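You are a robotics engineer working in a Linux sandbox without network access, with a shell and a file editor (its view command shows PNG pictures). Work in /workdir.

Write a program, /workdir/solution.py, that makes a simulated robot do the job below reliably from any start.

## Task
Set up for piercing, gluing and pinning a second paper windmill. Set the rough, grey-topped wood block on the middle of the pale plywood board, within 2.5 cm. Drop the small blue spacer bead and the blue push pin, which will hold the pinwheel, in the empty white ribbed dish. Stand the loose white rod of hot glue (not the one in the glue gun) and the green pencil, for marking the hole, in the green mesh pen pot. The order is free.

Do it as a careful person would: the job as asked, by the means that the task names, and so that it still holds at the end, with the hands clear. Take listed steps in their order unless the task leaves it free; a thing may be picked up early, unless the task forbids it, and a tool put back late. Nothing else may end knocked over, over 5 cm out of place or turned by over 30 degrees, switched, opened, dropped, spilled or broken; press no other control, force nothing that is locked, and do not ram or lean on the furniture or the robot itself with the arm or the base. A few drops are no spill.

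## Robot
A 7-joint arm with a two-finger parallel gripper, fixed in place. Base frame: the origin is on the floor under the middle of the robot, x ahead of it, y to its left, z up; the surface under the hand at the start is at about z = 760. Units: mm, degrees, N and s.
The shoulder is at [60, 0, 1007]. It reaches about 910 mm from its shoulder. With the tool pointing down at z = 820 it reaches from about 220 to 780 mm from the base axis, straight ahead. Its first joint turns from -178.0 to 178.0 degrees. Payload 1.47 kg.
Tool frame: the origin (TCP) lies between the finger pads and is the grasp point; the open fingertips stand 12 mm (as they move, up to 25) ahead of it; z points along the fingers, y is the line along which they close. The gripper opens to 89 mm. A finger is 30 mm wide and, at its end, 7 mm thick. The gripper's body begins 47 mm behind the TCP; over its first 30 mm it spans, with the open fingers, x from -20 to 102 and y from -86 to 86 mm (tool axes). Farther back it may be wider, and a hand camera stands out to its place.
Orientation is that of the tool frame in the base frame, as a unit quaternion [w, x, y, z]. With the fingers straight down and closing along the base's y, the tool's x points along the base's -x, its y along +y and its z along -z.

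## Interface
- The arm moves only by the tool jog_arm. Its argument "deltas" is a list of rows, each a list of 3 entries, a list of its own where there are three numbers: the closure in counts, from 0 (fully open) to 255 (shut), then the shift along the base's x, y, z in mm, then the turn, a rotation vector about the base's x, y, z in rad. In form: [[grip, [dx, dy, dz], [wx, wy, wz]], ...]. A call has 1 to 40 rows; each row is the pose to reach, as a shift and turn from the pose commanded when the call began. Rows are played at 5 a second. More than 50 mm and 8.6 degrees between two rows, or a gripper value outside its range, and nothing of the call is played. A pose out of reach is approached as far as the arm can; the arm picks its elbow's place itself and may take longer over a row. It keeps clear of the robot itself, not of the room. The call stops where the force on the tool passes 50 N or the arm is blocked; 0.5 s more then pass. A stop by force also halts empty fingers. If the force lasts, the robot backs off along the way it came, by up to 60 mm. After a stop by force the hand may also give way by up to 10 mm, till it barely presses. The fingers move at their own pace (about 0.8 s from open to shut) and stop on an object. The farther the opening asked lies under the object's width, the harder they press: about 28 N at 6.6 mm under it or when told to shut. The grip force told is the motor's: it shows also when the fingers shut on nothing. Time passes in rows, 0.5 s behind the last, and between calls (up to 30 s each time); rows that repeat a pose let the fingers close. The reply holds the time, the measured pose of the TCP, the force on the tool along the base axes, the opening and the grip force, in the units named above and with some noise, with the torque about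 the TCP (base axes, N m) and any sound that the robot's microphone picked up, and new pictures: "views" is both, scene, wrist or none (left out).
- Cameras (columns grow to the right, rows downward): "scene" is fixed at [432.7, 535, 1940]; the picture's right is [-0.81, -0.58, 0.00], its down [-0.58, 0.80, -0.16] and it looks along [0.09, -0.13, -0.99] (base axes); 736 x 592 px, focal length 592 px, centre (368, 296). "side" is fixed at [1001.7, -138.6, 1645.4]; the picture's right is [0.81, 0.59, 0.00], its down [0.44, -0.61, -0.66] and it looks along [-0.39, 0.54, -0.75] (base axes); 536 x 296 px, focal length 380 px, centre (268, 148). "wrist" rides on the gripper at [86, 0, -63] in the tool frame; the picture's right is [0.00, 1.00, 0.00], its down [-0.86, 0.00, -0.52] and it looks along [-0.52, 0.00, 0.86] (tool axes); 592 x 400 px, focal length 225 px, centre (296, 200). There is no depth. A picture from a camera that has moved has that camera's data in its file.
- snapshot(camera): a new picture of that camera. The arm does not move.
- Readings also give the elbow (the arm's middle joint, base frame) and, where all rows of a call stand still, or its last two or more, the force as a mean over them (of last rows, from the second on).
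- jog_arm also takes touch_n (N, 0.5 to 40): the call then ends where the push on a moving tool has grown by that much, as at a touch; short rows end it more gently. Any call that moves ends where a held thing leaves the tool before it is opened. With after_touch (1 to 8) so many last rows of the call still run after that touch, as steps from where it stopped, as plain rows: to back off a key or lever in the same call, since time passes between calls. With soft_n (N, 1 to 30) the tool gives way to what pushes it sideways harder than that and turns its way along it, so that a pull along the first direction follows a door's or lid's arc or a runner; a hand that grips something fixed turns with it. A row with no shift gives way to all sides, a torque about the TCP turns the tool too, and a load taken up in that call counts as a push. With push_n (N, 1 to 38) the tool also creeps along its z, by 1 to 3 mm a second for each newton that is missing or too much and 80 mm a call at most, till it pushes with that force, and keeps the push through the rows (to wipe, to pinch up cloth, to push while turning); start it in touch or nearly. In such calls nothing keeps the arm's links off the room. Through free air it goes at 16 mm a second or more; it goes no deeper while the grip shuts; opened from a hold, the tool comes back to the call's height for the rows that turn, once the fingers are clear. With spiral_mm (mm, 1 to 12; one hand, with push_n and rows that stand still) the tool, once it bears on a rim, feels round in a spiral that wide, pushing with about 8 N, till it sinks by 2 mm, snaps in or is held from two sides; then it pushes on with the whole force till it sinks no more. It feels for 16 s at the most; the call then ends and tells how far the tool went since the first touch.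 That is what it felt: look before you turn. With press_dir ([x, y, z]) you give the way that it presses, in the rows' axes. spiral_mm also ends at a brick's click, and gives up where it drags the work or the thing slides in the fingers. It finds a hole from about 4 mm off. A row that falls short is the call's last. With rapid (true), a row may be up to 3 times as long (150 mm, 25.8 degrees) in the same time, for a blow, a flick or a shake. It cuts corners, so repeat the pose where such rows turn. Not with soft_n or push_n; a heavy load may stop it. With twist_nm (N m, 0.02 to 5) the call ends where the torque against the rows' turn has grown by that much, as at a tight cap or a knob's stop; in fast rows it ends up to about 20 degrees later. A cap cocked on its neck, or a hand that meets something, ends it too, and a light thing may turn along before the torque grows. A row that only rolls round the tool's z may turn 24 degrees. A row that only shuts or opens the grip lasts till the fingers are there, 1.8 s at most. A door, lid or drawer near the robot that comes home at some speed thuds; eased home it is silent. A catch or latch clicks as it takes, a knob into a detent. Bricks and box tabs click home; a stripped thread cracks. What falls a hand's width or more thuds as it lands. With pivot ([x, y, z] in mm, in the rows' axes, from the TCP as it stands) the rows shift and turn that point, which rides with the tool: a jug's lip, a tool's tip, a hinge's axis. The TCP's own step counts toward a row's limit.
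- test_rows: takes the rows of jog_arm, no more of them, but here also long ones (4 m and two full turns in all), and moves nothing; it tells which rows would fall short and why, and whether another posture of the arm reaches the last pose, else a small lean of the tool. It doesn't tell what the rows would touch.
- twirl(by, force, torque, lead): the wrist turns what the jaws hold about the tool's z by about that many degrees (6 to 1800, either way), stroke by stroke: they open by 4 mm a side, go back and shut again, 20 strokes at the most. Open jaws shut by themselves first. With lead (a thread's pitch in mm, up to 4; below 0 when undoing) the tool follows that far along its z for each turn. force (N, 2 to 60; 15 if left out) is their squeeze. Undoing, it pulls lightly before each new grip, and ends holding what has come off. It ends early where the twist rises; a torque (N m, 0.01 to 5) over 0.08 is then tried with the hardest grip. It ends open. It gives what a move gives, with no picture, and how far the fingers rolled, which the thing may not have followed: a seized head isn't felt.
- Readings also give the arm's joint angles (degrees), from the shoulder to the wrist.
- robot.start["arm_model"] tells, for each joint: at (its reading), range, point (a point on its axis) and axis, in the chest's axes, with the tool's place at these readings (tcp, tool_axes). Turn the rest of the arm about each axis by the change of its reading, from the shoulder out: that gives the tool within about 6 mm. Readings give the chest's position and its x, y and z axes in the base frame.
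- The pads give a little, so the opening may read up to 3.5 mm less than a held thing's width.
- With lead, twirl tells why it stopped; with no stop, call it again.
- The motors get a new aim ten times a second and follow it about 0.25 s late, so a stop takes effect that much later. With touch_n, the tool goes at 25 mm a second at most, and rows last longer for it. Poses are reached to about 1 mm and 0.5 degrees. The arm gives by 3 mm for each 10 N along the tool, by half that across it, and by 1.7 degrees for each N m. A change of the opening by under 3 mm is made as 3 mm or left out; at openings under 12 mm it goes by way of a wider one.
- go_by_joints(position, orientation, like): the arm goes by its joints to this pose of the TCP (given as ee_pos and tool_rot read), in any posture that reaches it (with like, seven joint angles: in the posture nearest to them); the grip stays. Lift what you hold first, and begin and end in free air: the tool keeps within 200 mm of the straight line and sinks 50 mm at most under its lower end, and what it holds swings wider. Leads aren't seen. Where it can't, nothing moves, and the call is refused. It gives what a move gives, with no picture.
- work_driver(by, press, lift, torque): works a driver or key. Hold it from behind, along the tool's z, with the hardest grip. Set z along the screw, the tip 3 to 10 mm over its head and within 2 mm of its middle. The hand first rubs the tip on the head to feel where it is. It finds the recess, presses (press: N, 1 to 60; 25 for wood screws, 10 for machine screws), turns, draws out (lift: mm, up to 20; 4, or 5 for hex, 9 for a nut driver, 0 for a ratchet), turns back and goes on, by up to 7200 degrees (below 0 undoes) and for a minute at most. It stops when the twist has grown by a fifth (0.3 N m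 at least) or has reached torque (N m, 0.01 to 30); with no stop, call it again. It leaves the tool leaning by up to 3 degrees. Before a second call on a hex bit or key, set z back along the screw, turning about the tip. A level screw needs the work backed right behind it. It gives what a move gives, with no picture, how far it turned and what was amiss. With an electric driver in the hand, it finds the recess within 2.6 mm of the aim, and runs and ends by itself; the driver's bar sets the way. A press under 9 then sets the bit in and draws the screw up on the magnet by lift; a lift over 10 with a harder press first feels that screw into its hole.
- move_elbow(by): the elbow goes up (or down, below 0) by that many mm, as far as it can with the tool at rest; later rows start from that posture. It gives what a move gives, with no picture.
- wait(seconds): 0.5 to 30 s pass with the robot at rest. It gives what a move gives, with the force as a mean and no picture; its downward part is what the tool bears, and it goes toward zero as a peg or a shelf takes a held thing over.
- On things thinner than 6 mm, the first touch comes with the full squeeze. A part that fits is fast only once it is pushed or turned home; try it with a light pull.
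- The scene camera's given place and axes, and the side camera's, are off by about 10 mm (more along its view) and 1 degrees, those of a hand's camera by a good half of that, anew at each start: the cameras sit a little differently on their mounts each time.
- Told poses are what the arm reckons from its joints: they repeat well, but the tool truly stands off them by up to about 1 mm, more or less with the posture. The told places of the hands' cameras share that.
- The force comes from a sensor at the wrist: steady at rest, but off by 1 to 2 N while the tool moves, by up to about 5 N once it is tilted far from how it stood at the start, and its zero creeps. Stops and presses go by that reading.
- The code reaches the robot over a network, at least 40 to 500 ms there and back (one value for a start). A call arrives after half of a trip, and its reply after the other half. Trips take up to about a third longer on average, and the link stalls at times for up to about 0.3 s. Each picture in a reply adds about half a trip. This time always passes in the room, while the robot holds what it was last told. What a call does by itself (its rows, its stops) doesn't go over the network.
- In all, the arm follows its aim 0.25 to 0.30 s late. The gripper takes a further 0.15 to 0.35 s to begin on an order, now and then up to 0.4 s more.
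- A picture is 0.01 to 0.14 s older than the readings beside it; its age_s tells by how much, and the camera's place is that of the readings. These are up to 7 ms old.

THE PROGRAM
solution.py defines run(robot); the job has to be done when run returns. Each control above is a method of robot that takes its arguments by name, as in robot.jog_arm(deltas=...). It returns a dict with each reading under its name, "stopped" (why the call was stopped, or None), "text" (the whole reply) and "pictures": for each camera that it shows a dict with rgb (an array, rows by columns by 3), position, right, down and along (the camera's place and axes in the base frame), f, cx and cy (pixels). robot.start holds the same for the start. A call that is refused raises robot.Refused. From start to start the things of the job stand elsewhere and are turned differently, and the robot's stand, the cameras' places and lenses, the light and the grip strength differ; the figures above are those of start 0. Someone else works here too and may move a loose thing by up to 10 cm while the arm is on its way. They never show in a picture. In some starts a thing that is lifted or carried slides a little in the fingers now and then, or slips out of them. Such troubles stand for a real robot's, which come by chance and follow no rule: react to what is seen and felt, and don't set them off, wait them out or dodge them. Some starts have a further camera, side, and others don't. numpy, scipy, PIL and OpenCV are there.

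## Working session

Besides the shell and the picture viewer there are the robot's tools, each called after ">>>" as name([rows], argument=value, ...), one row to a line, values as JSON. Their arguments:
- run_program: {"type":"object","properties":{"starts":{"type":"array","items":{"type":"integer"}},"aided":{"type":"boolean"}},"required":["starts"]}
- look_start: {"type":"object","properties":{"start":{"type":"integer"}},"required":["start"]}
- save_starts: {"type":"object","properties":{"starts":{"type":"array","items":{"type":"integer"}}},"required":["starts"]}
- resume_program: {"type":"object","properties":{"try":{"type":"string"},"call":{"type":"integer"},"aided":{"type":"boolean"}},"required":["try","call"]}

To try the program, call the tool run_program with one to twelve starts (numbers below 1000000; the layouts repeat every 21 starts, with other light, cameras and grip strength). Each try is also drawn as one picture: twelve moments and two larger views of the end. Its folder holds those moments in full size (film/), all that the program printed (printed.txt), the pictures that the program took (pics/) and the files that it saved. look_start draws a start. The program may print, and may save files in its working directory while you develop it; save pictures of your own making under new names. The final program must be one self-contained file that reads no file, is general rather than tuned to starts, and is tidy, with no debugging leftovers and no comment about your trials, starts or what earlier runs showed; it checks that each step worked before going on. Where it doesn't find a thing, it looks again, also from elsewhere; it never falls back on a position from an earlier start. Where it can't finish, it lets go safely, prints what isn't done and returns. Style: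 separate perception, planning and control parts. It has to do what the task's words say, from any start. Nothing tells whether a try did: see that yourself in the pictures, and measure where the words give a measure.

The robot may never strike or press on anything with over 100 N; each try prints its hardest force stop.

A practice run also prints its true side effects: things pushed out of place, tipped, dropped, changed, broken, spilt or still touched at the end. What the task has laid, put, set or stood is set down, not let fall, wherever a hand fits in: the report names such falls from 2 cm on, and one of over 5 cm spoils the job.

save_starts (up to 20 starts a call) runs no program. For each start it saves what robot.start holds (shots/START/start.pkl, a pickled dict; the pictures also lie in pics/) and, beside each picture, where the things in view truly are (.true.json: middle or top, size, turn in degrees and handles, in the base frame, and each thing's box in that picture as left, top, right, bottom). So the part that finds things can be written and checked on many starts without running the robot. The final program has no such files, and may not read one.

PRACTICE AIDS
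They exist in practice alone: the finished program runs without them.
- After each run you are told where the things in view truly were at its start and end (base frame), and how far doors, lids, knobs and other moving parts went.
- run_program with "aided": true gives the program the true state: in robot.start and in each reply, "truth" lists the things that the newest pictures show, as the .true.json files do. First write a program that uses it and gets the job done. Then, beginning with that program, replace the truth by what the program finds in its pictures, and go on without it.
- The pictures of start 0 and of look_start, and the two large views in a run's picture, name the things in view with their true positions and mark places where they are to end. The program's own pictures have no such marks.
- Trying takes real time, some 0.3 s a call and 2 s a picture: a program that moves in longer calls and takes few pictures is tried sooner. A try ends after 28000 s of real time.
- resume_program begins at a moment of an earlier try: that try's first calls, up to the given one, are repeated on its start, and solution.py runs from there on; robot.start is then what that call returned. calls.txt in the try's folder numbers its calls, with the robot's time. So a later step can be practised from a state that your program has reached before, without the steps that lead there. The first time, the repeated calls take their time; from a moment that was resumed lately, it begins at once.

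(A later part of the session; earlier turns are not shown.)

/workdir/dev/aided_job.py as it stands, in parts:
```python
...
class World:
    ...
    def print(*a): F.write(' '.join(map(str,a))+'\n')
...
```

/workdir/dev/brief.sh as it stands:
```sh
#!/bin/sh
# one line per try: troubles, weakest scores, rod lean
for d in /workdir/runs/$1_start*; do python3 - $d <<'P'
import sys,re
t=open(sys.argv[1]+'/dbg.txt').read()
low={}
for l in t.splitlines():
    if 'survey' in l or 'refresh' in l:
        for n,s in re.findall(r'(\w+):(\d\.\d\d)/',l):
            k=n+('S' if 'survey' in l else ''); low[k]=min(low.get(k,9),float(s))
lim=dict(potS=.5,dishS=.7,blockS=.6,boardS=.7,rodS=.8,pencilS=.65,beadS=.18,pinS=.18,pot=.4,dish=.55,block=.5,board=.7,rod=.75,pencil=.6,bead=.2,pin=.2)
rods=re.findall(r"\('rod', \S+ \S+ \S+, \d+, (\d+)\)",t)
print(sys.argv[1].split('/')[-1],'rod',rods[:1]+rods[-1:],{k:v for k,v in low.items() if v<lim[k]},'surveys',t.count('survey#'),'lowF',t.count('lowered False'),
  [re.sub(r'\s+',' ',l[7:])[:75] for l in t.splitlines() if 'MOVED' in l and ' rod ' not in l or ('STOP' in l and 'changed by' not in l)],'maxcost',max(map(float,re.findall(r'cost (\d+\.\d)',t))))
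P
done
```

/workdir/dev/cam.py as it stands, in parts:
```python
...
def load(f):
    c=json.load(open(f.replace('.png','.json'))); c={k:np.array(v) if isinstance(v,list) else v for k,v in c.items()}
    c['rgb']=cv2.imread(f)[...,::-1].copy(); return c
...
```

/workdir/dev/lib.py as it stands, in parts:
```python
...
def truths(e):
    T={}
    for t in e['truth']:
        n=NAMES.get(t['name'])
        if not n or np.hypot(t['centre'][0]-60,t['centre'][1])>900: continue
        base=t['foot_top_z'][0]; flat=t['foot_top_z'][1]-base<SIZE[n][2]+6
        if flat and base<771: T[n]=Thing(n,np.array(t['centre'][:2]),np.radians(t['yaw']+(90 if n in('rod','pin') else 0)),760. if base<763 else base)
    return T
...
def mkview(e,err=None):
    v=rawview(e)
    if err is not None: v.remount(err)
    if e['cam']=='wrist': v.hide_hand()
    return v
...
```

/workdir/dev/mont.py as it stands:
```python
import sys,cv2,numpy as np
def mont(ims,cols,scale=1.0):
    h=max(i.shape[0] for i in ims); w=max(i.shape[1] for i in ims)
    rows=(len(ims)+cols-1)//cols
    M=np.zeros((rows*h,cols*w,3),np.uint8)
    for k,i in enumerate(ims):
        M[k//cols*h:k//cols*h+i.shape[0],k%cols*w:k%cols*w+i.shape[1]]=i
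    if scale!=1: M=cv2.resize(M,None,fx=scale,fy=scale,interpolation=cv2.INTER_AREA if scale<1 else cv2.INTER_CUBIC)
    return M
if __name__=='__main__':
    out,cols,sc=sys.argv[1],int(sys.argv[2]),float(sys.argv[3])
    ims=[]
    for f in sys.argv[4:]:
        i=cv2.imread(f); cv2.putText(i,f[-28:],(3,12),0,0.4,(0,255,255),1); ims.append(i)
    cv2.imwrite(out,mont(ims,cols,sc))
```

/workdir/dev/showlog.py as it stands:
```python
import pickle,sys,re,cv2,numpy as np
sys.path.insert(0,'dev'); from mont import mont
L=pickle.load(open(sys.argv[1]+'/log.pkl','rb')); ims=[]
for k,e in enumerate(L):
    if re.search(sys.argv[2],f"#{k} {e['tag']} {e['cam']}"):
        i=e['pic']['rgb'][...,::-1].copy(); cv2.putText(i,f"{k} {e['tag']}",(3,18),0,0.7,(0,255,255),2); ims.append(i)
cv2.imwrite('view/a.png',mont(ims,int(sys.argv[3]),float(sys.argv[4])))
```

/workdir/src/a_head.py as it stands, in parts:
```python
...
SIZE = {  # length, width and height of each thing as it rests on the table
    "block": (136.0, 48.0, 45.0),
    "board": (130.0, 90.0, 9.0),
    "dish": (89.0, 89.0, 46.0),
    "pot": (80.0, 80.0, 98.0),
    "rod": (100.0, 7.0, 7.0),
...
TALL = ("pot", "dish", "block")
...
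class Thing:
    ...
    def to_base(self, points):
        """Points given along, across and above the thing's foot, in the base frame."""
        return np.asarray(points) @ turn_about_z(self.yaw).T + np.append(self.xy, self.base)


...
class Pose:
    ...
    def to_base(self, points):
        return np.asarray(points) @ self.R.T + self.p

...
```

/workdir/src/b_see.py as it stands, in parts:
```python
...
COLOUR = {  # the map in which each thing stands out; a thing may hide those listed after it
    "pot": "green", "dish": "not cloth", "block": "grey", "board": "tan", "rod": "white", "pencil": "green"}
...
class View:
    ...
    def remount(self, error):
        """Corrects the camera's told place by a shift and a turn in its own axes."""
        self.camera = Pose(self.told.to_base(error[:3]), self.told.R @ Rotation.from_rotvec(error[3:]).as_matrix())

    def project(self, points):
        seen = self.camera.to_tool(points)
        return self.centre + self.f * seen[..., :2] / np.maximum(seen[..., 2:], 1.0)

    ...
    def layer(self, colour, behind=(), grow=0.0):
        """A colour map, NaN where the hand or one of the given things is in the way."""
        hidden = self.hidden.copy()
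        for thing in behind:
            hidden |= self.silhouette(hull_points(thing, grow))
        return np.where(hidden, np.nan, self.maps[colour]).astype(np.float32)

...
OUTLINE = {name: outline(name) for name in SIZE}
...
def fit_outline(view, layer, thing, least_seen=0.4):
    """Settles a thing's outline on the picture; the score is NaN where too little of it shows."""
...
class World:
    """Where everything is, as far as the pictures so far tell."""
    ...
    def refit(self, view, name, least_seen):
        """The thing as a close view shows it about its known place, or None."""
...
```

>>> run_program(starts=[119,116,124,125,126,127,128,129,130,131,132,133], aided=true)

```text
start 119: the program ran to its end; ended at 398 s after 218 calls; force stops 0; side effects: none; picture: runs/028_start119/film.png
truly, at the start (base frame, mm): rough wood block middle [154.0, 614.0, 782.0], turned -45.0 degrees; plywood base board middle [219.0, 386.0, 764.0], turned 138.0 degrees; spacer bead middle [310.0, 446.0, 763.0], turned -47.0 degrees; paint dish middle [501.0, 243.0, 783.0], turned 120.0 degrees; hot glue refill middle [417.0, 460.0, 763.0], turned -45.0 degrees; pen pot middle [586.0, 80.0, 809.0], turned -51.0 degrees; wooden windmill stand middle [912.0, 672.0, 782.0], turned -45.0 degrees; pencil middle [532.0, 393.0, 764.0], turned -31.0 degrees
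truly, at the end (base frame, mm): rough wood block middle [226.0, 382.0, 791.0], turned -42.0 degrees; plywood base board middle [219.0, 386.0, 764.0], turned 138.0 degrees; spacer bead middle [504.0, 251.0, 771.0], turned -48.0 degrees; paint dish middle [501.0, 243.0, 783.0], turned 120.0 degrees; push pin middle [501.0, 244.0, 774.0], turned -33.0 degrees; hot glue refill middle [578.0, 90.0, 811.0], turned -139.0 degrees; pen pot middle [586.0, 80.0, 809.0], turned -51.0 degrees; wooden windmill stand middle [912.0, 672.0, 782.0], turned -45.0 degrees; pencil middle [571.0, 76.0, 835.0], turned -4.0 degrees; bradawl middle [791.0, 230.0, 769.0], turned 133.0 degrees; bamboo stick middle [710.0, 379.0, 762.0], turned 48.0 degrees; bamboo stick middle [741.0, 362.0, 762.0], turned 42.0 degrees; hot glue gun middle [933.0, 150.0, 810.0], turned -173.0 degrees
truly, parts that move: chequered pinwheel hub turns from 0 (shut) to 360 (open) degrees: 0 at the start, 0 to 0 on the way, 0 at the end
block: it slipped out of the fingers
block: it slipped out of the fingers
Done: block on the board, bead and pin in the dish, rod and pencil in the pot.

start 116: the program ran to its end; ended at 278 s after 188 calls; force stops 0; side effects: none; picture: runs/028_start116/film.png
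truly, at the start (base frame, mm): rough wood block middle [118.0, 671.0, 782.0], turned -45.0 degrees; plywood base board middle [377.0, 612.0, 764.0], turned -101.0 degrees; paint dish middle [592.0, 277.0, 783.0], turned -38.0 degrees; hot glue refill middle [488.0, 531.0, 763.0], turned -45.0 degrees; pen pot middle [658.0, 113.0, 809.0], turned 17.0 degrees; wooden windmill stand middle [983.0, 743.0, 782.0], turned -45.0 degrees; pencil middle [623.0, 586.0, 764.0], turned -131.0 degrees
truly, at the end (base frame, mm): rough wood block middle [373.0, 610.0, 791.0], turned 78.0 degrees; plywood base board middle [377.0, 612.0, 764.0], turned -101.0 degrees; spacer bead middle [598.0, 283.0, 771.0], turned -69.0 degrees; paint dish middle [592.0, 277.0, 783.0], turned -38.0 degrees; push pin middle [590.0, 282.0, 774.0], turned -81.0 degrees; hot glue refill middle [653.0, 122.0, 810.0], turned -163.0 degrees; pen pot middle [658.0, 113.0, 809.0], turned 17.0 degrees; wooden windmill stand middle [983.0, 743.0, 782.0], turned -45.0 degrees; pencil middle [678.0, 134.0, 846.0], turned 62.0 degrees; bradawl middle [862.0, 301.0, 769.0], turned 133.0 degrees; bamboo stick middle [781.0, 449.0, 762.0], turned 48.0 degrees; bamboo stick middle [812.0, 433.0, 762.0], turned 42.0 degrees; hot glue gun middle [1004.0, 220.0, 810.0], turned -173.0 degrees
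truly, parts that move: glue gun trigger slides from 0 (shut) to 12 (open) mm: -0 at the start, -0 to -0 on the way, -0 at the end; chequered pinwheel hub turns from 0 (shut) to 360 (open) degrees: 0 at the start, 0 to 0 on the way, 0 at the end; glue gun switch slides from 0 (shut) to 8 (open) mm: 0 at the start, 0 to 0 on the way, 0 at the end
block: the block has moved
Done: block on the board, bead and pin in the dish, rod and pencil in the pot.

start 124: the program ran to its end; ended at 252 s after 163 calls; force stops 0; side effects: none; picture: runs/028_start124/film.png
truly, at the start (base frame, mm): rough wood block middle [254.0, 491.0, 782.0], turned -45.0 degrees; plywood base board middle [578.0, 408.0, 764.0], turned 138.0 degrees; spacer bead middle [445.0, 581.0, 763.0], turned -92.0 degrees; paint dish middle [498.0, 263.0, 783.0], turned 168.0 degrees; push pin middle [466.0, 367.0, 764.0], turned -45.0 degrees; hot glue refill middle [488.0, 531.0, 763.0], turned -45.0 degrees; pen pot middle [790.0, 58.0, 809.0], turned -145.0 degrees; wooden windmill stand middle [983.0, 743.0, 782.0], turned -45.0 degrees; pencil middle [720.0, 298.0, 764.0], turned -144.0 degrees
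truly, at the end (base frame, mm): rough wood block middle [578.0, 404.0, 791.0], turned -42.0 degrees; plywood base board middle [578.0, 408.0, 764.0], turned 138.0 degrees; spacer bead middle [504.0, 270.0, 771.0], turned -125.0 degrees; paint dish middle [498.0, 263.0, 783.0], turned 168.0 degrees; push pin middle [498.0, 264.0, 774.0], turned -55.0 degrees; hot glue refill middle [797.0, 47.0, 811.0], turned 20.0 degrees; pen pot middle [790.0, 58.0, 809.0], turned -145.0 degrees; wooden windmill stand middle [983.0, 743.0, 782.0], turned -45.0 degrees; pencil middle [796.0, 76.0, 837.0], turned 41.0 degrees; hot glue gun middle [1004.0, 220.0, 810.0], turned -173.0 degrees; bradawl middle [862.0, 301.0, 769.0], turned 133.0 degrees; glue gun trigger middle [1010.0, 221.0, 799.0], slid to -0.0 (shut 0.0, open 12.0); bamboo stick middle [812.0, 433.0, 762.0], turned 42.0 degrees
truly, parts that move: chequered pinwheel hub turns from 0 (shut) to 360 (open) degrees: 0 at the start, 0 to 0 on the way, 0 at the end; glue gun trigger slides from 0 (shut) to 12 (open) mm: -0 at the start, -0 to -0 on the way, -0 at the end; glue gun switch slides from 0 (shut) to 8 (open) mm: 0 at the start, 0 to 0 on the way, 0 at the end
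Done: block on the board, bead and pin in the dish, rod and pencil in the pot.

start 125: the program ran to its end; ended at 267 s after 163 calls; force stops 0; side effects: none; picture: runs/028_start125/film.png
truly, at the start (base frame, mm): rough wood block middle [182.0, 406.0, 782.0], turned -45.0 degrees; plywood base board middle [296.0, 479.0, 764.0], turned 46.0 degrees; paint dish middle [463.0, 247.0, 783.0], turned 137.0 degrees; hot glue refill middle [417.0, 460.0, 763.0], turned -45.0 degrees; pen pot middle [698.0, 152.0, 809.0], turned 113.0 degrees; wooden windmill stand middle [912.0, 672.0, 782.0], turned -45.0 degrees; pencil middle [556.0, 296.0, 764.0], turned 142.0 degrees
truly, at the end (base frame, mm): rough wood block middle [296.0, 477.0, 791.0], turned -134.0 degrees; plywood base board middle [296.0, 479.0, 764.0], turned 46.0 degrees; paint dish middle [463.0, 247.0, 783.0], turned 137.0 degrees; push pin middle [456.0, 234.0, 772.0], turned -138.0 degrees; hot glue refill middle [693.0, 164.0, 811.0], turned -176.0 degrees; pen pot middle [698.0, 152.0, 809.0], turned 113.0 degrees; wooden windmill stand middle [912.0, 672.0, 782.0], turned -45.0 degrees; pencil middle [704.0, 167.0, 836.0], turned 77.0 degrees; bradawl middle [791.0, 230.0, 769.0], turned 133.0 degrees; bamboo stick middle [741.0, 362.0, 762.0], turned 42.0 degrees; bamboo stick middle [710.0, 379.0, 762.0], turned 48.0 degrees; hot glue gun middle [933.0, 150.0, 810.0], turned -173.0 degrees; glue gun trigger middle [940.0, 150.0, 799.0], slid to -0.0 (shut 0.0, open 12.0)
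truly, parts that move: glue gun trigger slides from 0 (shut) to 12 (open) mm: -0 at the start, -0 to -0 on the way, -0 at the end; glue gun switch slides from 0 (shut) to 8 (open) mm: 0 at the start, 0 to 0 on the way, 0 at the end
Done: block on the board, bead and pin in the dish, rod and pencil in the pot.

start 126: the program ran to its end; ended at 286 s after 156 calls; force stops 0; side effects: none; picture: runs/028_start126/film.png
truly, at the start (base frame, mm): rough wood block middle [252.0, 466.0, 782.0], turned -45.0 degrees; plywood base board middle [417.0, 625.0, 764.0], turned -87.0 degrees; spacer bead middle [343.0, 492.0, 763.0], turned -55.0 degrees; paint dish middle [565.0, 472.0, 783.0], turned -87.0 degrees; push pin middle [430.0, 331.0, 764.0], turned -45.0 degrees; hot glue refill middle [452.0, 495.0, 763.0], turned -45.0 degrees; pen pot middle [612.0, 130.0, 809.0], turned -156.0 degrees; wooden windmill stand middle [947.0, 707.0, 782.0], turned -45.0 degrees; pencil middle [670.0, 200.0, 764.0], turned 141.0 degrees
truly, at the end (base frame, mm): rough wood block middle [415.0, 627.0, 791.0], turned -87.0 degrees; plywood base board middle [417.0, 625.0, 764.0], turned -87.0 degrees; spacer bead middle [557.0, 465.0, 771.0], turned -87.0 degrees; paint dish middle [565.0, 472.0, 783.0], turned -87.0 degrees; push pin middle [593.0, 471.0, 773.0], turned 140.0 degrees; hot glue refill middle [611.0, 119.0, 810.0], turned -14.0 degrees; pen pot middle [612.0, 130.0, 809.0], turned -156.0 degrees; wooden windmill stand middle [947.0, 707.0, 782.0], turned -45.0 degrees; pencil middle [600.0, 142.0, 836.0], turned 153.0 degrees; bradawl middle [827.0, 266.0, 769.0], turned 133.0 degrees; bamboo stick middle [746.0, 414.0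, 762.0], turned 48.0 degrees; bamboo stick middle [776.0, 398.0, 762.0], turned 42.0 degrees; hot glue gun middle [968.0, 185.0, 810.0], turned -173.0 degrees
truly, parts that move: chequered pinwheel hub turns from 0 (shut) to 360 (open) degrees: 0 at the start, 0 to 0 on the way, 0 at the end
Done: block on the board, bead and pin in the dish, rod and pencil in the pot.

start 127: the program ran to its end; ended at 253 s after 160 calls; force stops 0; side effects: none; picture: runs/028_start127/film.png
truly, at the start (base frame, mm): rough wood block middle [178.0, 664.0, 782.0], turned -45.0 degrees; plywood base board middle [404.0, 609.0, 764.0], turned -27.0 degrees; spacer bead middle [374.0, 489.0, 763.0], turned -57.0 degrees; paint dish middle [585.0, 429.0, 783.0], turned 178.0 degrees; push pin middle [430.0, 331.0, 764.0], turned -45.0 degrees; hot glue refill middle [452.0, 495.0, 763.0], turned -45.0 degrees; pen pot middle [735.0, 99.0, 809.0], turned -69.0 degrees; wooden windmill stand middle [947.0, 707.0, 782.0], turned -45.0 degrees; pencil middle [644.0, 195.0, 764.0], turned 57.0 degrees
truly, at the end (base frame, mm): rough wood block middle [401.0, 607.0, 791.0], turned -28.0 degrees; plywood base board middle [404.0, 609.0, 764.0], turned -27.0 degrees; spacer bead middle [589.0, 436.0, 771.0], turned -54.0 degrees; paint dish middle [585.0, 429.0, 783.0], turned 178.0 degrees; push pin middle [585.0, 430.0, 774.0], turned -36.0 degrees; hot glue refill middle [738.0, 110.0, 811.0], turned 160.0 degrees; pen pot middle [735.0, 99.0, 809.0], turned -69.0 degrees; wooden windmill stand middle [947.0, 707.0, 782.0], turned -45.0 degrees; pencil middle [747.0, 88.0, 835.0], turned 158.0 degrees; bradawl middle [827.0, 266.0, 769.0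], turned 133.0 degrees; hot glue gun middle [968.0, 185.0, 810.0], turned -173.0 degrees; bamboo stick middle [776.0, 398.0, 762.0], turned 42.0 degrees; bamboo stick middle [746.0, 414.0, 762.0], turned 48.0 degrees
truly, parts that move: chequered pinwheel hub turns from 0 (shut) to 360 (open) degrees: 0 at the start, 0 to 0 on the way, 0 at the end; glue gun switch slides from 0 (shut) to 8 (open) mm: 0 at the start, 0 to 0 on the way, 0 at the end; glue gun trigger slides from 0 (shut) to 12 (open) mm: -0 at the start, -0 to -0 on the way, -0 at the end
Done: block on the board, bead and pin in the dish, rod and pencil in the pot.

start 128: the program ran to its end; ended at 414 s after 259 calls; force stops 0; side effects: none; picture: runs/028_start128/film.png
truly, at the start (base frame, mm): rough wood block middle [140.0, 675.0, 782.0], turned -45.0 degrees; plywood base board middle [499.0, 648.0, 764.0], turned -166.0 degrees; paint dish middle [585.0, 301.0, 783.0], turned 41.0 degrees; hot glue refill middle [523.0, 495.0, 763.0], turned -45.0 degrees; pen pot middle [759.0, 64.0, 809.0], turned 12.0 degrees; wooden windmill stand middle [1026.0, 719.0, 782.0], turned 41.0 degrees; pencil middle [596.0, 478.0, 764.0], turned 61.0 degrees
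truly, at the end (base frame, mm): rough wood block middle [499.0, 652.0, 791.0], turned -167.0 degrees; plywood base board middle [499.0, 648.0, 764.0], turned -167.0 degrees; paint dish middle [585.0, 301.0, 783.0], turned 41.0 degrees; push pin middle [593.0, 318.0, 772.0], turned 136.0 degrees; hot glue refill middle [764.0, 75.0, 811.0], turned 159.0 degrees; pen pot middle [759.0, 64.0, 809.0], turned 12.0 degrees; wooden windmill stand middle [1026.0, 719.0, 782.0], turned 41.0 degrees; pencil middle [769.0, 51.0, 835.0], turned 140.0 degrees; bradawl middle [897.0, 266.0, 769.0], turned 133.0 degrees; hot glue gun middle [1039.0, 185.0, 810.0], turned -173.0 degrees; glue gun trigger middle [1046.0, 186.0, 799.0], slid to -0.0 (shut 0.0, open 12.0); bamboo stick middle [847.0, 398.0, 762.0], turned 42.0 degrees; bamboo stick middle [817.0, 414.0, 762.0], turned 48.0 degrees
truly, parts that move: chequered pinwheel hub turns from 0 (shut) to 360 (open) degrees: 0 at the start, 0 to 0 on the way, 0 at the end; glue gun trigger slides from 0 (shut) to 12 (open) mm: -0 at the start, -0 to -0 on the way, -0 at the end; glue gun switch slides from 0 (shut) to 8 (open) mm: 0 at the start, 0 to 0 on the way, 0 at the end
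block: it is not seen at its place (board)
pencil: the pencil has moved
pencil: the pencil has moved
Done: block on the board, bead and pin in the dish, rod and pencil in the pot.

start 129: the program ran to its end; ended at 241 s after 162 calls; force stops 0; side effects: none; picture: runs/028_start129/film.png
truly, at the start (base frame, mm): rough wood block middle [213.0, 765.0, 782.0], turned -45.0 degrees; plywood base board middle [339.0, 606.0, 764.0], turned -125.0 degrees; paint dish middle [498.0, 296.0, 783.0], turned -33.0 degrees; hot glue refill middle [417.0, 530.0, 763.0], turned -45.0 degrees; pen pot middle [595.0, 170.0, 809.0], turned -6.0 degrees; wooden windmill stand middle [912.0, 742.0, 782.0], turned -45.0 degrees; pencil middle [303.0, 396.0, 764.0], turned 14.0 degrees
truly, at the end (base frame, mm): rough wood block middle [339.0, 610.0, 791.0], turned -124.0 degrees; plywood base board middle [339.0, 606.0, 764.0], turned -125.0 degrees; spacer bead middle [504.0, 301.0, 771.0], turned 13.0 degrees; paint dish middle [498.0, 296.0, 783.0], turned -33.0 degrees; push pin middle [499.0, 296.0, 774.0], turned -53.0 degrees; hot glue refill middle [585.0, 177.0, 810.0], turned -137.0 degrees; pen pot middle [595.0, 170.0, 809.0], turned -6.0 degrees; wooden windmill stand middle [912.0, 742.0, 782.0], turned -45.0 degrees; pencil middle [587.0, 157.0, 835.0], turned 53.0 degrees; bradawl middle [791.0, 301.0, 769.0], turned 133.0 degrees; bamboo stick middle [711.0, 449.0, 762.0], turned 48.0 degrees; bamboo stick middle [741.0, 433.0, 762.0], turned 42.0 degrees; hot glue gun middle [933.0, 220.0, 810.0], turned -173.0 degrees
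truly, parts that move: chequered pinwheel hub turns from 0 (shut) to 360 (open) degrees: 0 at the start, 0 to 0 on the way, 0 at the end
Done: block on the board, bead and pin in the dish, rod and pencil in the pot.

start 130: the program ran to its end; ended at 393 s after 217 calls; force stops 0; side effects: none; picture: runs/028_start130/film.png
truly, at the start (base frame, mm): rough wood block middle [10.0, 674.0, 782.0], turned -45.0 degrees; plywood base board middle [233.0, 624.0, 764.0], turned -135.0 degrees; paint dish middle [627.0, 233.0, 783.0], turned 111.0 degrees; push pin middle [395.0, 296.0, 764.0], turned -45.0 degrees; hot glue refill middle [417.0, 460.0, 763.0], turned -45.0 degrees; pen pot middle [723.0, 98.0, 809.0], turned 156.0 degrees; wooden windmill stand middle [912.0, 672.0, 782.0], turned -45.0 degrees; pencil middle [503.0, 388.0, 764.0], turned 107.0 degrees
truly, at the end (base frame, mm): rough wood block middle [227.0, 621.0, 791.0], turned 45.0 degrees; plywood base board middle [233.0, 624.0, 764.0], turned -135.0 degrees; spacer bead middle [636.0, 234.0, 771.0], turned -75.0 degrees; paint dish middle [627.0, 233.0, 783.0], turned 111.0 degrees; hot glue refill middle [727.0, 109.0, 811.0], turned 161.0 degrees; pen pot middle [722.0, 98.0, 809.0], turned 156.0 degrees; wooden windmill stand middle [912.0, 672.0, 782.0], turned -45.0 degrees; pencil middle [729.0, 82.0, 835.0], turned 138.0 degrees; bradawl middle [791.0, 230.0, 769.0], turned 133.0 degrees; hot glue gun middle [933.0, 150.0, 810.0], turned -173.0 degrees; bamboo stick middle [741.0, 362.0, 762.0], turned 42.0 degrees; bamboo stick middle [710.0, 379.0, 762.0], turned 48.0 degrees
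truly, parts that move: chequered pinwheel hub turns from 0 (shut) to 360 (open) degrees: 0 at the start, 0 to 0 on the way, 0 at the end; glue gun switch slides from 0 (shut) to 8 (open) mm: 0 at the start, 0 to 0 on the way, 0 at the end; glue gun trigger slides from 0 (shut) to 12 (open) mm: -0 at the start, -0 to -0 on the way, -0 at the end
block: the block is not where it was
pencil: it slipped out of the fingers
Done: block on the board, bead and pin in the dish, rod and pencil in the pot.

start 131: the program ran to its end; ended at 253 s after 164 calls; force stops 0; side effects: none; picture: runs/028_start131/film.png
truly, at the start (base frame, mm): rough wood block middle [157.0, 552.0, 782.0], turned -45.0 degrees; plywood base board middle [273.0, 438.0, 764.0], turned -58.0 degrees; paint dish middle [495.0, 211.0, 783.0], turned 124.0 degrees; push pin middle [466.0, 296.0, 764.0], turned -45.0 degrees; hot glue refill middle [488.0, 460.0, 763.0], turned -45.0 degrees; pen pot middle [716.0, 141.0, 809.0], turned 61.0 degrees; wooden windmill stand middle [983.0, 672.0, 782.0], turned -45.0 degrees; pencil middle [723.0, 480.0, 764.0], turned -157.0 degrees
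truly, at the end (base frame, mm): rough wood block middle [275.0, 434.0, 791.0], turned -58.0 degrees; plywood base board middle [274.0, 438.0, 764.0], turned -58.0 degrees; spacer bead middle [500.0, 218.0, 771.0], turned 100.0 degrees; paint dish middle [495.0, 211.0, 783.0], turned 124.0 degrees; push pin middle [494.0, 211.0, 774.0], turned -37.0 degrees; hot glue refill middle [717.0, 154.0, 811.0], turned -179.0 degrees; pen pot middle [716.0, 141.0, 809.0], turned 61.0 degrees; wooden windmill stand middle [983.0, 672.0, 782.0], turned -45.0 degrees; pencil middle [731.0, 149.0, 836.0], turned 45.0 degrees; bradawl middle [862.0, 230.0, 769.0], turned 133.0 degrees; bamboo stick middle [812.0, 362.0, 762.0], turned 42.0 degrees; bamboo stick middle [781.0, 379.0, 762.0], turned 48.0 degrees; hot glue gun middle [1004.0, 150.0, 810.0], turned -173.0 degrees
truly, parts that move: chequered pinwheel hub turns from 0 (shut) to 360 (open) degrees: 0 at the start, 0 to 0 on the way, 0 at the end; glue gun switch slides from 0 (shut) to 8 (open) mm: 0 at the start, 0 to 0 on the way, 0 at the end
Done: block on the board, bead and pin in the dish, rod and pencil in the pot.

start 132: the program ran to its end; ended at 268 s after 159 calls; force stops 0; side effects: none; picture: runs/028_start132/film.png
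truly, at the start (base frame, mm): rough wood block middle [135.0, 552.0, 782.0], turned -45.0 degrees; plywood base board middle [293.0, 542.0, 764.0], turned 144.0 degrees; spacer bead middle [207.0, 429.0, 763.0], turned -178.0 degrees; paint dish middle [423.0, 191.0, 783.0], turned -23.0 degrees; hot glue refill middle [417.0, 460.0, 763.0], turned -45.0 degrees; pen pot middle [700.0, 26.0, 809.0], turned 126.0 degrees; wooden windmill stand middle [924.0, 707.0, 782.0], turned -134.0 degrees; pencil middle [616.0, 428.0, 764.0], turned -93.0 degrees
truly, at the end (base frame, mm): rough wood block middle [294.0, 536.0, 791.0], turned -36.0 degrees; plywood base board middle [293.0, 543.0, 764.0], turned 144.0 degrees; spacer bead middle [425.0, 199.0, 771.0], turned -177.0 degrees; paint dish middle [423.0, 191.0, 783.0], turned -23.0 degrees; push pin middle [420.0, 192.0, 774.0], turned -43.0 degrees; hot glue refill middle [699.0, 38.0, 810.0], turned 180.0 degrees; pen pot middle [700.0, 26.0, 809.0], turned 126.0 degrees; wooden windmill stand middle [924.0, 707.0, 782.0], turned -134.0 degrees; pencil middle [715.0, 20.0, 836.0], turned -22.0 degrees; bradawl middle [791.0, 230.0, 769.0], turned 133.0 degrees; hot glue gun middle [933.0, 150.0, 810.0], turned -173.0 degrees; glue gun trigger middle [940.0, 150.0, 799.0], slid to -0.0 (shut 0.0, open 12.0); bamboo stick middle [741.0, 362.0, 762.0], turned 42.0 degrees; bamboo stick middle [710.0, 379.0, 762.0], turned 48.0 degrees
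truly, parts that move: chequered pinwheel hub turns from 0 (shut) to 360 (open) degrees: 0 at the start, 0 to 0 on the way, 0 at the end; glue gun trigger slides from 0 (shut) to 12 (open) mm: -0 at the start, -0 to -0 on the way, -0 at the end; glue gun switch slides from 0 (shut) to 8 (open) mm: 0 at the start, 0 to 0 on the way, 0 at the end
Done: block on the board, bead and pin in the dish, rod and pencil in the pot.

start 133: the program ran to its end; ended at 276 s after 163 calls; force stops 0; side effects: none; picture: runs/028_start133/film.png
truly, at the start (base frame, mm): rough wood block middle [30.0, 703.0, 782.0], turned -45.0 degrees; plywood base board middle [323.0, 654.0, 764.0], turned -4.0 degrees; paint dish middle [687.0, 151.0, 783.0], turned -83.0 degrees; hot glue refill middle [488.0, 530.0, 763.0], turned -45.0 degrees; pen pot middle [637.0, 368.0, 809.0], turned -87.0 degrees; wooden windmill stand middle [967.0, 734.0, 782.0], turned 136.0 degrees; pencil middle [404.0, 308.0, 764.0], turned 134.0 degrees
truly, at the end (base frame, mm): rough wood block middle [326.0, 655.0, 791.0], turned -4.0 degrees; plywood base board middle [323.0, 654.0, 764.0], turned -4.0 degrees; spacer bead middle [692.0, 158.0, 771.0], turned -59.0 degrees; paint dish middle [687.0, 151.0, 783.0], turned -83.0 degrees; push pin middle [687.0, 152.0, 774.0], turned -49.0 degrees; hot glue refill middle [646.0, 360.0, 811.0], turned 43.0 degrees; pen pot middle [637.0, 368.0, 809.0], turned -86.0 degrees; wooden windmill stand middle [967.0, 734.0, 782.0], turned 136.0 degrees; pencil middle [653.0, 371.0, 835.0], turned 174.0 degrees; bamboo stick middle [781.0, 449.0, 762.0], turned 48.0 degrees; bamboo stick middle [812.0, 433.0, 762.0], turned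 42.0 degrees; bradawl middle [862.0, 301.0, 769.0], turned 133.0 degrees
truly, parts that move: chequered pinwheel hub turns from 0 (shut) to 360 (open) degrees: 0 at the start, 0 to 0 on the way, 0 at the end; glue gun trigger slides from 0 (shut) to 12 (open) mm: -0 at the start, -0 to -0 on the way, -0 at the end
Done: block on the board, bead and pin in the dish, rod and pencil in the pot.
```

```bash
cd /workdir && dev/brief.sh 028 | cut -c1-330; grep -v "refresh" runs/028_start116/dbg.txt | cut -c1-200 | tail -12; echo; grep -v "refresh" runs/028_start128/dbg.txt | cut -c1-200 | sed -n '/GRASP block/,$p' | grep -v "rod \|STOP" | head -50; python3 dev/showlog.py runs/028_start116 'place hover pencil|inspect pencil' 3 0.9
```

```text
028_start116 rod ['24', '26'] {'block': 0.47} surveys 2 lowF 0 [' MOVED block [118.0, 671.0, 782.0] [150.0, 615.0, 782.0] tilt 0'] maxcost 4.3
028_start119 rod ['25', '25'] {} surveys 3 lowF 0 [' STOP stopped in row 6: the held thing left the tool; the commanded pose is', ' MOVED block [154.0, 614.0, 782.0] [164.0, 619.0, 782.0] tilt 0', ' STOP stopped in row 6: the held thing left the tool; the commanded pose is'] maxcost 4.6
028_start124 rod ['25', '25'] {'pencilS': 0.53, 'block': 0.39} surveys 1 lowF 0 [] maxcost 4.5
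028_start125 rod ['24', '24'] {'block': 0.47} surveys 1 lowF 0 [] maxcost 6.6
028_start126 rod ['26', '27'] {} surveys 1 lowF 0 [] maxcost 4.5
028_start127 rod ['25', '25'] {} surveys 1 lowF 0 [] maxcost 4.7
028_start128 rod ['25', '25'] {} surveys 6 lowF 0 [] maxcost 6.1
028_start129 rod ['27', '27'] {} surveys 1 lowF 0 [] maxcost 6.3
028_start130 rod ['24', '24'] {} surveys 3 lowF 0 [' MOVED block [10.0, 674.0, 782.0] [97.0, 705.0, 782.0] tilt 0', ' STOP stopped in row 4: the held thing left the tool; the commanded pose is'] maxcost 4.8
028_start131 rod ['25', '25'] {} surveys 1 lowF 0 [] maxcost 4.6
028_start132 rod ['26', '26'] {} surveys 1 lowF 0 [] maxcost 4.7
028_start133 rod ['24', '24'] {} surveys 1 lowF 0 [] maxcost 4.4
 228.3   hover pencil [595.6, 556.3, 789.1] az 49 tilt 30 gap 26.0 cost 2.0
 237.8   STOP stopped in row 7: the force on the tool changed by as much as was aske [597.2, 555.9, 788.5]
 241.5   picked gap 7.4 z 788.9
 248.3   inhand pencil [-1.4, -0.1, 9.1] tilt 74 gap 7.0
 248.3   hover pot [671.0, 120.6, 882.9] az -120 tilt 32 gap 15.0 cost 2.0
 255.8   STOP stopped in row 3: the force on the tool changed by as much as was aske [670.8, 120.9, 896.7]
 256.8   lowered True [-0.2, 0.3, 13.8] [-0.6, -0.1, 0.6] gap 7.0
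 267.9 inspect#32 pot ['bead', 'block', 'pencil', 'pin', 'rod']  [('rod', [-1.5, 2.1, 0.5], 27, 26), ('pencil', [-5.2, 1.8, -2.0], 25, 71)] 
 269.6 inspect#33 dish ['bead', 'block', 'pencil', 'pin', 'rod'] [(191, 3.2)]  
 273.0 inspect#34 board ['bead', 'block', 'pencil', 'pin', 'rod']   [-4.0, -2.0, 27.0]
 277.8 inspect#35 pot ['bead', 'block', 'pencil', 'pin', 'rod']  [('rod', [-1.5, 2.3, 0.5], 27, 26), ('pencil', [-3.7, 3.1, -0.1], 22, 71)] 
 277.8 PRINT Done: block on the board, bead and pin in the dish, rod and pencil in the pot.

  93.1 GRASP block [138.8, 677.0, 802.1] az 134 tilt 20 gap 76.0 cost 4.1 0.9s
 100.3   hover block [140.6, 674.5, 802.1] az 135 tilt 20 gap 76.0 cost 4.1
 112.6   picked gap 48.1 z 802.1
 117.6   inhand block [-0.3, 0.3, 1.0] tilt 0 gap 48.1
 117.6   hover board [502.2, 661.2, 811.1] az 59 tilt 20 gap 68.0 cost 1.7
 127.0   lowered True [0.3, 0.2, 0.8] [0.4, 0.2, -0.6] gap 48.1
 134.1 inspect#17 board ['bead', 'pin']   [5.0, 15.0, 27.0]
 134.1 PRINT block: it is not seen at its place (board)
 145.8 survey#21 4 pot:0.69/1.0/5 dish:0.99/1.0/8 block:0.78/1.0/8 rod:1.00/1.0/7 pencil:0.79/1.0/12 board:1.00/0.5/4 7s
 158.1 inspect#22 board ['bead', 'pin']   [5.0, 15.0, 27.0]
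 158.1 GRASP block [501.8, 663.1, 810.7] az 59 tilt 30 gap 76.0 cost 3.5 0.5s
 162.2   hover block [501.8, 662.2, 810.7] az 59 tilt 30 gap 76.0 cost 3.5
 173.7   picked gap 48.1 z 810.7
 176.9   inhand block [-0.5, -0.1, 0.7] tilt 0 gap 48.1
 176.9   hover board [495.9, 651.0, 810.7] az 13 tilt 30 gap 68.0 cost 0.5
 185.2   lowered True [0.1, 0.2, 0.4] [0.8, 0.0, -1.9] gap 48.1
 193.8 inspect#26 board ['bead', 'block', 'pin']   [0.0, 4.0, 27.0]
 212.4   picked gap 6.7 z 789.8
 220.1   hover pot [758.0, 60.4, 863.9] az -100 tilt 40 gap 15.0 cost 4.1
 231.8   lowered True [0.1, 0.1, -7.7] [0.7, 0.1, 0.5] gap 6.7
 241.1 inspect#30 pot ['bead', 'block', 'pin', 'rod']  [('rod', [1.2, 0.7, -0.5], 27, 25)] 
 241.1 GRASP pencil [580.8, 458.6, 789.1] az 61 tilt 30 gap 26.0 cost 2.4 2.8s
 249.2   hover pencil [581.0, 454.1, 789.1] az 61 tilt 30 gap 26.0 cost 2.4
 254.8 PRINT pencil: the pencil has moved
 269.6 survey#36 4 pot:0.69/1.0/5 dish:0.98/1.0/8 block:0.81/1.0/9 pencil:0.95/1.0/11 board:1.00/0.7/4 5s
 269.6 GRASP pencil [580.3, 458.4, 789.1] az 60 tilt 30 gap 26.0 cost 4.4 3.5s
 284.8   hover pencil [581.2, 453.7, 789.1] az 61 tilt 30 gap 26.0 cost 4.4
 290.4 PRINT pencil: the pencil has moved
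 306.1 survey#42 4 pot:0.70/1.0/6 dish:1.00/1.0/8 block:0.84/1.0/9 pencil:0.96/1.0/12 board:1.00/0.7/4 5s
 322.6 survey#46 8 pot:0.72/1.0/7 dish:0.99/1.0/5 block:0.81/1.0/4 board:0.99/0.7/8 pencil:0.97/1.0/13 9s
 339.6 survey#50 12 pot:0.72/1.0/7 dish:0.96/1.0/5 block:0.81/1.0/4 board:0.99/0.7/8 pencil:0.97/1.0/13 12s
 339.6 GRASP pencil [577.1, 446.9, 785.0] az 61 tilt 0 gap 26.0 cost 6.1 2.2s
 360.7   hover pencil [574.4, 440.7, 785.0] az 61 tilt 0 gap 26.0 cost 6.1
 374.1   picked gap 7.8 z 785.6
 382.1   inhand pencil [-3.4, 0.1, -0.0] tilt 62 gap 7.8
 382.1   hover pot [767.1, 52.7, 892.8] az 140 tilt 62 gap 15.0 cost 2.7
 392.9   lowered True [0.1, 0.1, -2.2] [0.5, 0.0, 0.4] gap 7.0
 402.6 inspect#54 pot ['bead', 'block', 'pencil', 'pin', 'rod']  [('rod', [3.1, 7.3, 2.2], 19, 25), ('pencil', [12.2, -7.3, 14.6], 14, 55)] 
 405.4 inspect#55 dish ['bead', 'block', 'pencil', 'pin', 'rod'] [(93, 2.2), (112, 1.0)]  
 409.0 inspect#56 board ['bead', 'block', 'pencil', 'pin', 'rod']   [0.0, 4.0, 27.0]
 413.8 inspect#57 pot ['bead', 'block', 'pencil', 'pin', 'rod']  [('rod', [2.8, 9.1, 2.7], 18, 25), ('pencil', [14.1, -5.4, 14.7], 13, 55)] 
```

View /workdir/view/a.png

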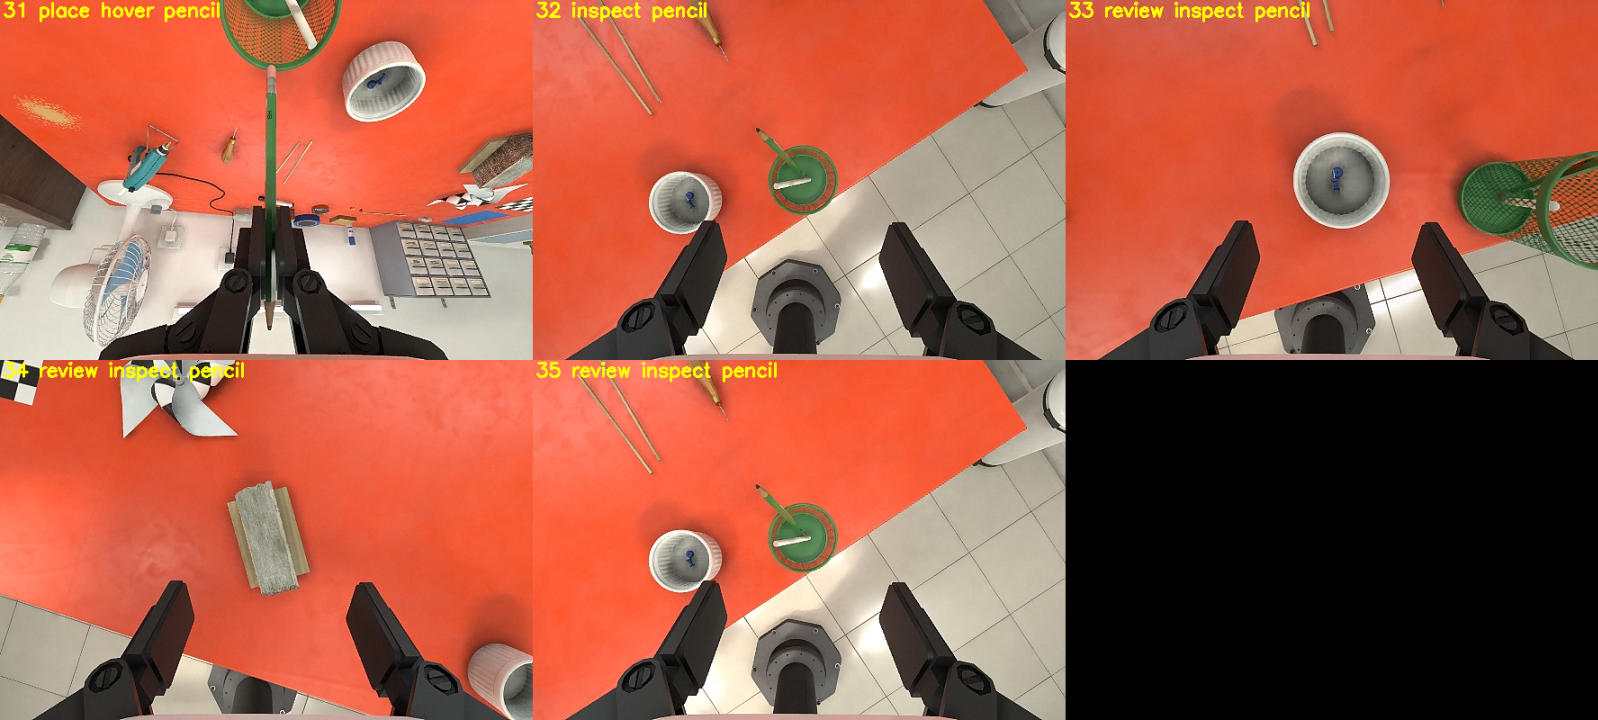

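```bash
cd /workdir && ls dev/*.py | tr '\n' ' '; cat > dev/calcheck.py <<'P'
# per run: mount error used, and the mount that best explains the true places of rod/board/dish/pencil over all pictures
import sys; sys.path.insert(0,'dev')
from lib import *
from multiprocessing import Pool
def job(f):
    L=pickle.load(open(f+'/log.pkl','rb')); m=L[-1]['mount']; obs=[]
    for e in L[:32]:
        v=mkview(e,m); T=truths(e)
        if 'place' in e['tag']: continue
        for n in('rod','board','dish','block','pencil'):
            if n not in T: continue
            hid=[T[o] for o in TALL if o in T and o!=n]
            t=fit_outline(v,v.layer(COLOUR[n],hid),T[n],0.9)
            if t.score>0.75 and np.linalg.norm(v.camera.p-t.middle)<650:
                z=t.base+(SIZE[n][2] if n in('block','dish') else SIZE[n][2]/2)
                obs.append((v,v.project(np.append(t.xy,z)),np.append(T[n].xy,z),n))
    def res(x):
        r=[]
        for v,px,P,n in obs: v.remount(x); r.append(v.project(P)-px)
        return np.concatenate(r)
    s=least_squares(res,m,loss='soft_l1',x_scale=[1,1,1,.01,.01,.01])
    k=np.array([1,1,1,57.3,57.3,57.3])
    return f"{f[5:]} n{len(obs)} used {np.round(m*k,1)} best {np.round(s.x*k,1)} rms {np.sqrt(np.mean(res(m)**2)):.1f}->{np.sqrt(np.mean(res(s.x)**2)):.1f}"
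for r in Pool(2).imap(job,sorted(g for a in sys.argv[1:] for g in glob.glob(f'runs/{a}*'))): print(r)
P
python3 dev/calcheck.py 028 027_start12
```

```text
dev/aided_job.py dev/cam.py dev/case1.py dev/case10.py dev/case11.py dev/case12.py dev/case13.py dev/case2.py dev/case3.py dev/case4.py dev/case5.py dev/case6.py dev/case7.py dev/case8.py dev/case9.py dev/colstat.py dev/debug_tail.py dev/drop.py dev/evaldet.py dev/evalworld.py dev/faces.py dev/faces2.py dev/faces3.py dev/faces4.py dev/faces5.py dev/faults.py dev/fing.py dev/fing2.py dev/kin.py dev/lib.py dev/margins.py dev/mont.py dev/perturb.py dev/probe_tail.py dev/routes.py dev/showlog.py dev/summ.py dev/tipped.py dev/touch.py dev/truecal.py dev/why119.py 027_start120 n34 used [-0.6 -0.3 11.6  0.   0.6  0.1] best [-0.  -0.8 11.1 -0.4  0.4  0.2] rms 2.0->1.7
027_start121 n37 used [-0.7  5.2 -5.7  0.   0.4  0.6] best [-0.5  5.  -5.1 -0.4  0.   0.7] rms 2.1->1.5
027_start122 n24 used [-3.2  0.3  3.7  0.3  1.3  0.5] best [-0.5  2.   2.8  0.3  0.6  1.2] rms 2.4->1.8
027_start123 n25 used [ 0.9 -2.1 -1.1  0.  -0.6 -0. ] best [ 0.7 -1.3 -1.1 -0.2 -0.3 -0. ] rms 1.8->1.3
028_start116 n43 used [-1.1  2.5 -3.2  0.  -0.8 -0.3] best [-2.9  2.6 -3.9  0.1  0.1 -0.6] rms 2.9->1.5
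028_start119 n67 used [-6.2 -6.5  3.8 -0.   0.2 -0.4] best [-4.2 -6.1  3.4 -0.2 -0.4 -0.2] rms 2.1->1.2
028_start124 n30 used [  2.5  -1.5 -16.4   0.   -0.3   0.6] best [  1.4  -2.3 -19.6   0.3   0.1   0.2] rms 2.4->1.2
028_start125 n32 used [-1.4  4.1  4.3  0.1  0.  -0.6] best [-2.   3.2  4.5  0.2  0.  -0.4] rms 2.0->1.6
028_start126 n35 used [-1.8 -5.   7.6 -0.  -0.1  1. ] best [-3.7 -6.2  5.2 -0.1  0.5  1. ] rms 2.1->1.3
028_start127 n36 used [-0.6  0.4 -7.3 -0.   0.   0.4] best [-2.   1.2 -8.   0.4  0.6  0.2] rms 2.1->1.3
028_start128 n37 used [11.1  7.   0.5  0.  -0.6  0.5] best [ 9.2  6.5  1.5 -0.7  0.2  0.4] rms 3.6->1.3
028_start129 n33 used [ 2.  -1.8 12.8 -0.  -0.   0.1] best [ 1.6 -1.3 13.2 -0.3  0.2 -0. ] rms 1.8->1.2
028_start130 n51 used [-2.4 -2.8  2.7  0.1 -0.   0.2] best [-1.4 -0.7  1.9  0.3  0.2  0.1] rms 2.9->2.2
028_start131 n33 used [ 1.4  0.7 -1.   0.1  0.5 -0.5] best [ 2.5  0.9 -1.8  0.5 -0.1 -0.3] rms 2.9->1.3
028_start132 n28 used [-0.2  3.   9.8  0.1  0.4  0.3] best [ 1.9  4.2  8.1  0.8 -0.3  0.3] rms 3.0->1.4
028_start133 n23 used [-6.7  6.1  9.4 -0.3  0.8 -0.7] best [-5.8  7.7 11.  -0.1  0.7 -0.8] rms 1.6->1.3
```

```bash
cd /workdir && sed -n '/241.1 GRASP pencil/,/254.8/p' runs/028_start128/dbg.txt; cat > dev/ov.py <<'P'
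import sys; sys.path.insert(0,'dev')
from lib import *
from mont import mont
L=pickle.load(open(sys.argv[1]+'/log.pkl','rb')); name=sys.argv[2]; ims=[]
for k in map(int,sys.argv[3:]):
    e=L[k]; v=mkview(e,e['mount']); W=World(np.array([60,0,1007.]),None); W.things={n:Thing(**d) for n,d in pickle.loads(e['world'])['things'].items()}
    i=e['pic']['rgb'][...,::-1].copy(); i[v.hidden]//=2; b=W.things[name]; f=W.refit(v,name,0.3); T=truths(e).get(name)
    for t,c in((b,(255,0,0)),(f,(0,255,255)),(T,(255,255,255))):
        if t is not None:
            for p in v.project(t.to_base(OUTLINE[name][0])): cv2.circle(i,tuple(np.round(p).astype(int).tolist()),1,c,-1)
    print(k,'before',b.xy.round(1),'fit',f and (f.xy.round(1),round(f.score,2),round(f.seen,2)),'true',T and T.xy); ims.append(i)
cv2.imwrite('view/a.png',mont(ims,2,1.3))
P
python3 dev/ov.py runs/028_start128 pencil 31 32
```

```text
 241.1 GRASP pencil [580.8, 458.6, 789.1] az 61 tilt 30 gap 26.0 cost 2.4 2.8s
 249.2   refresh#31 pencil:0.90/1.0/7
 249.2   hover pencil [581.0, 454.1, 789.1] az 61 tilt 30 gap 26.0 cost 2.4
 254.8   refresh#32 pencil:0.70/1.0/17
31 before [598.3 489.5] fit (array([598.3, 485.1]), np.float64(0.9), np.float64(1.0)) true [596. 478.]
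32 before [598.3 485.1] fit (array([604.4, 492.8]), np.float64(0.7), np.float64(1.0)) true [596. 478.]
```

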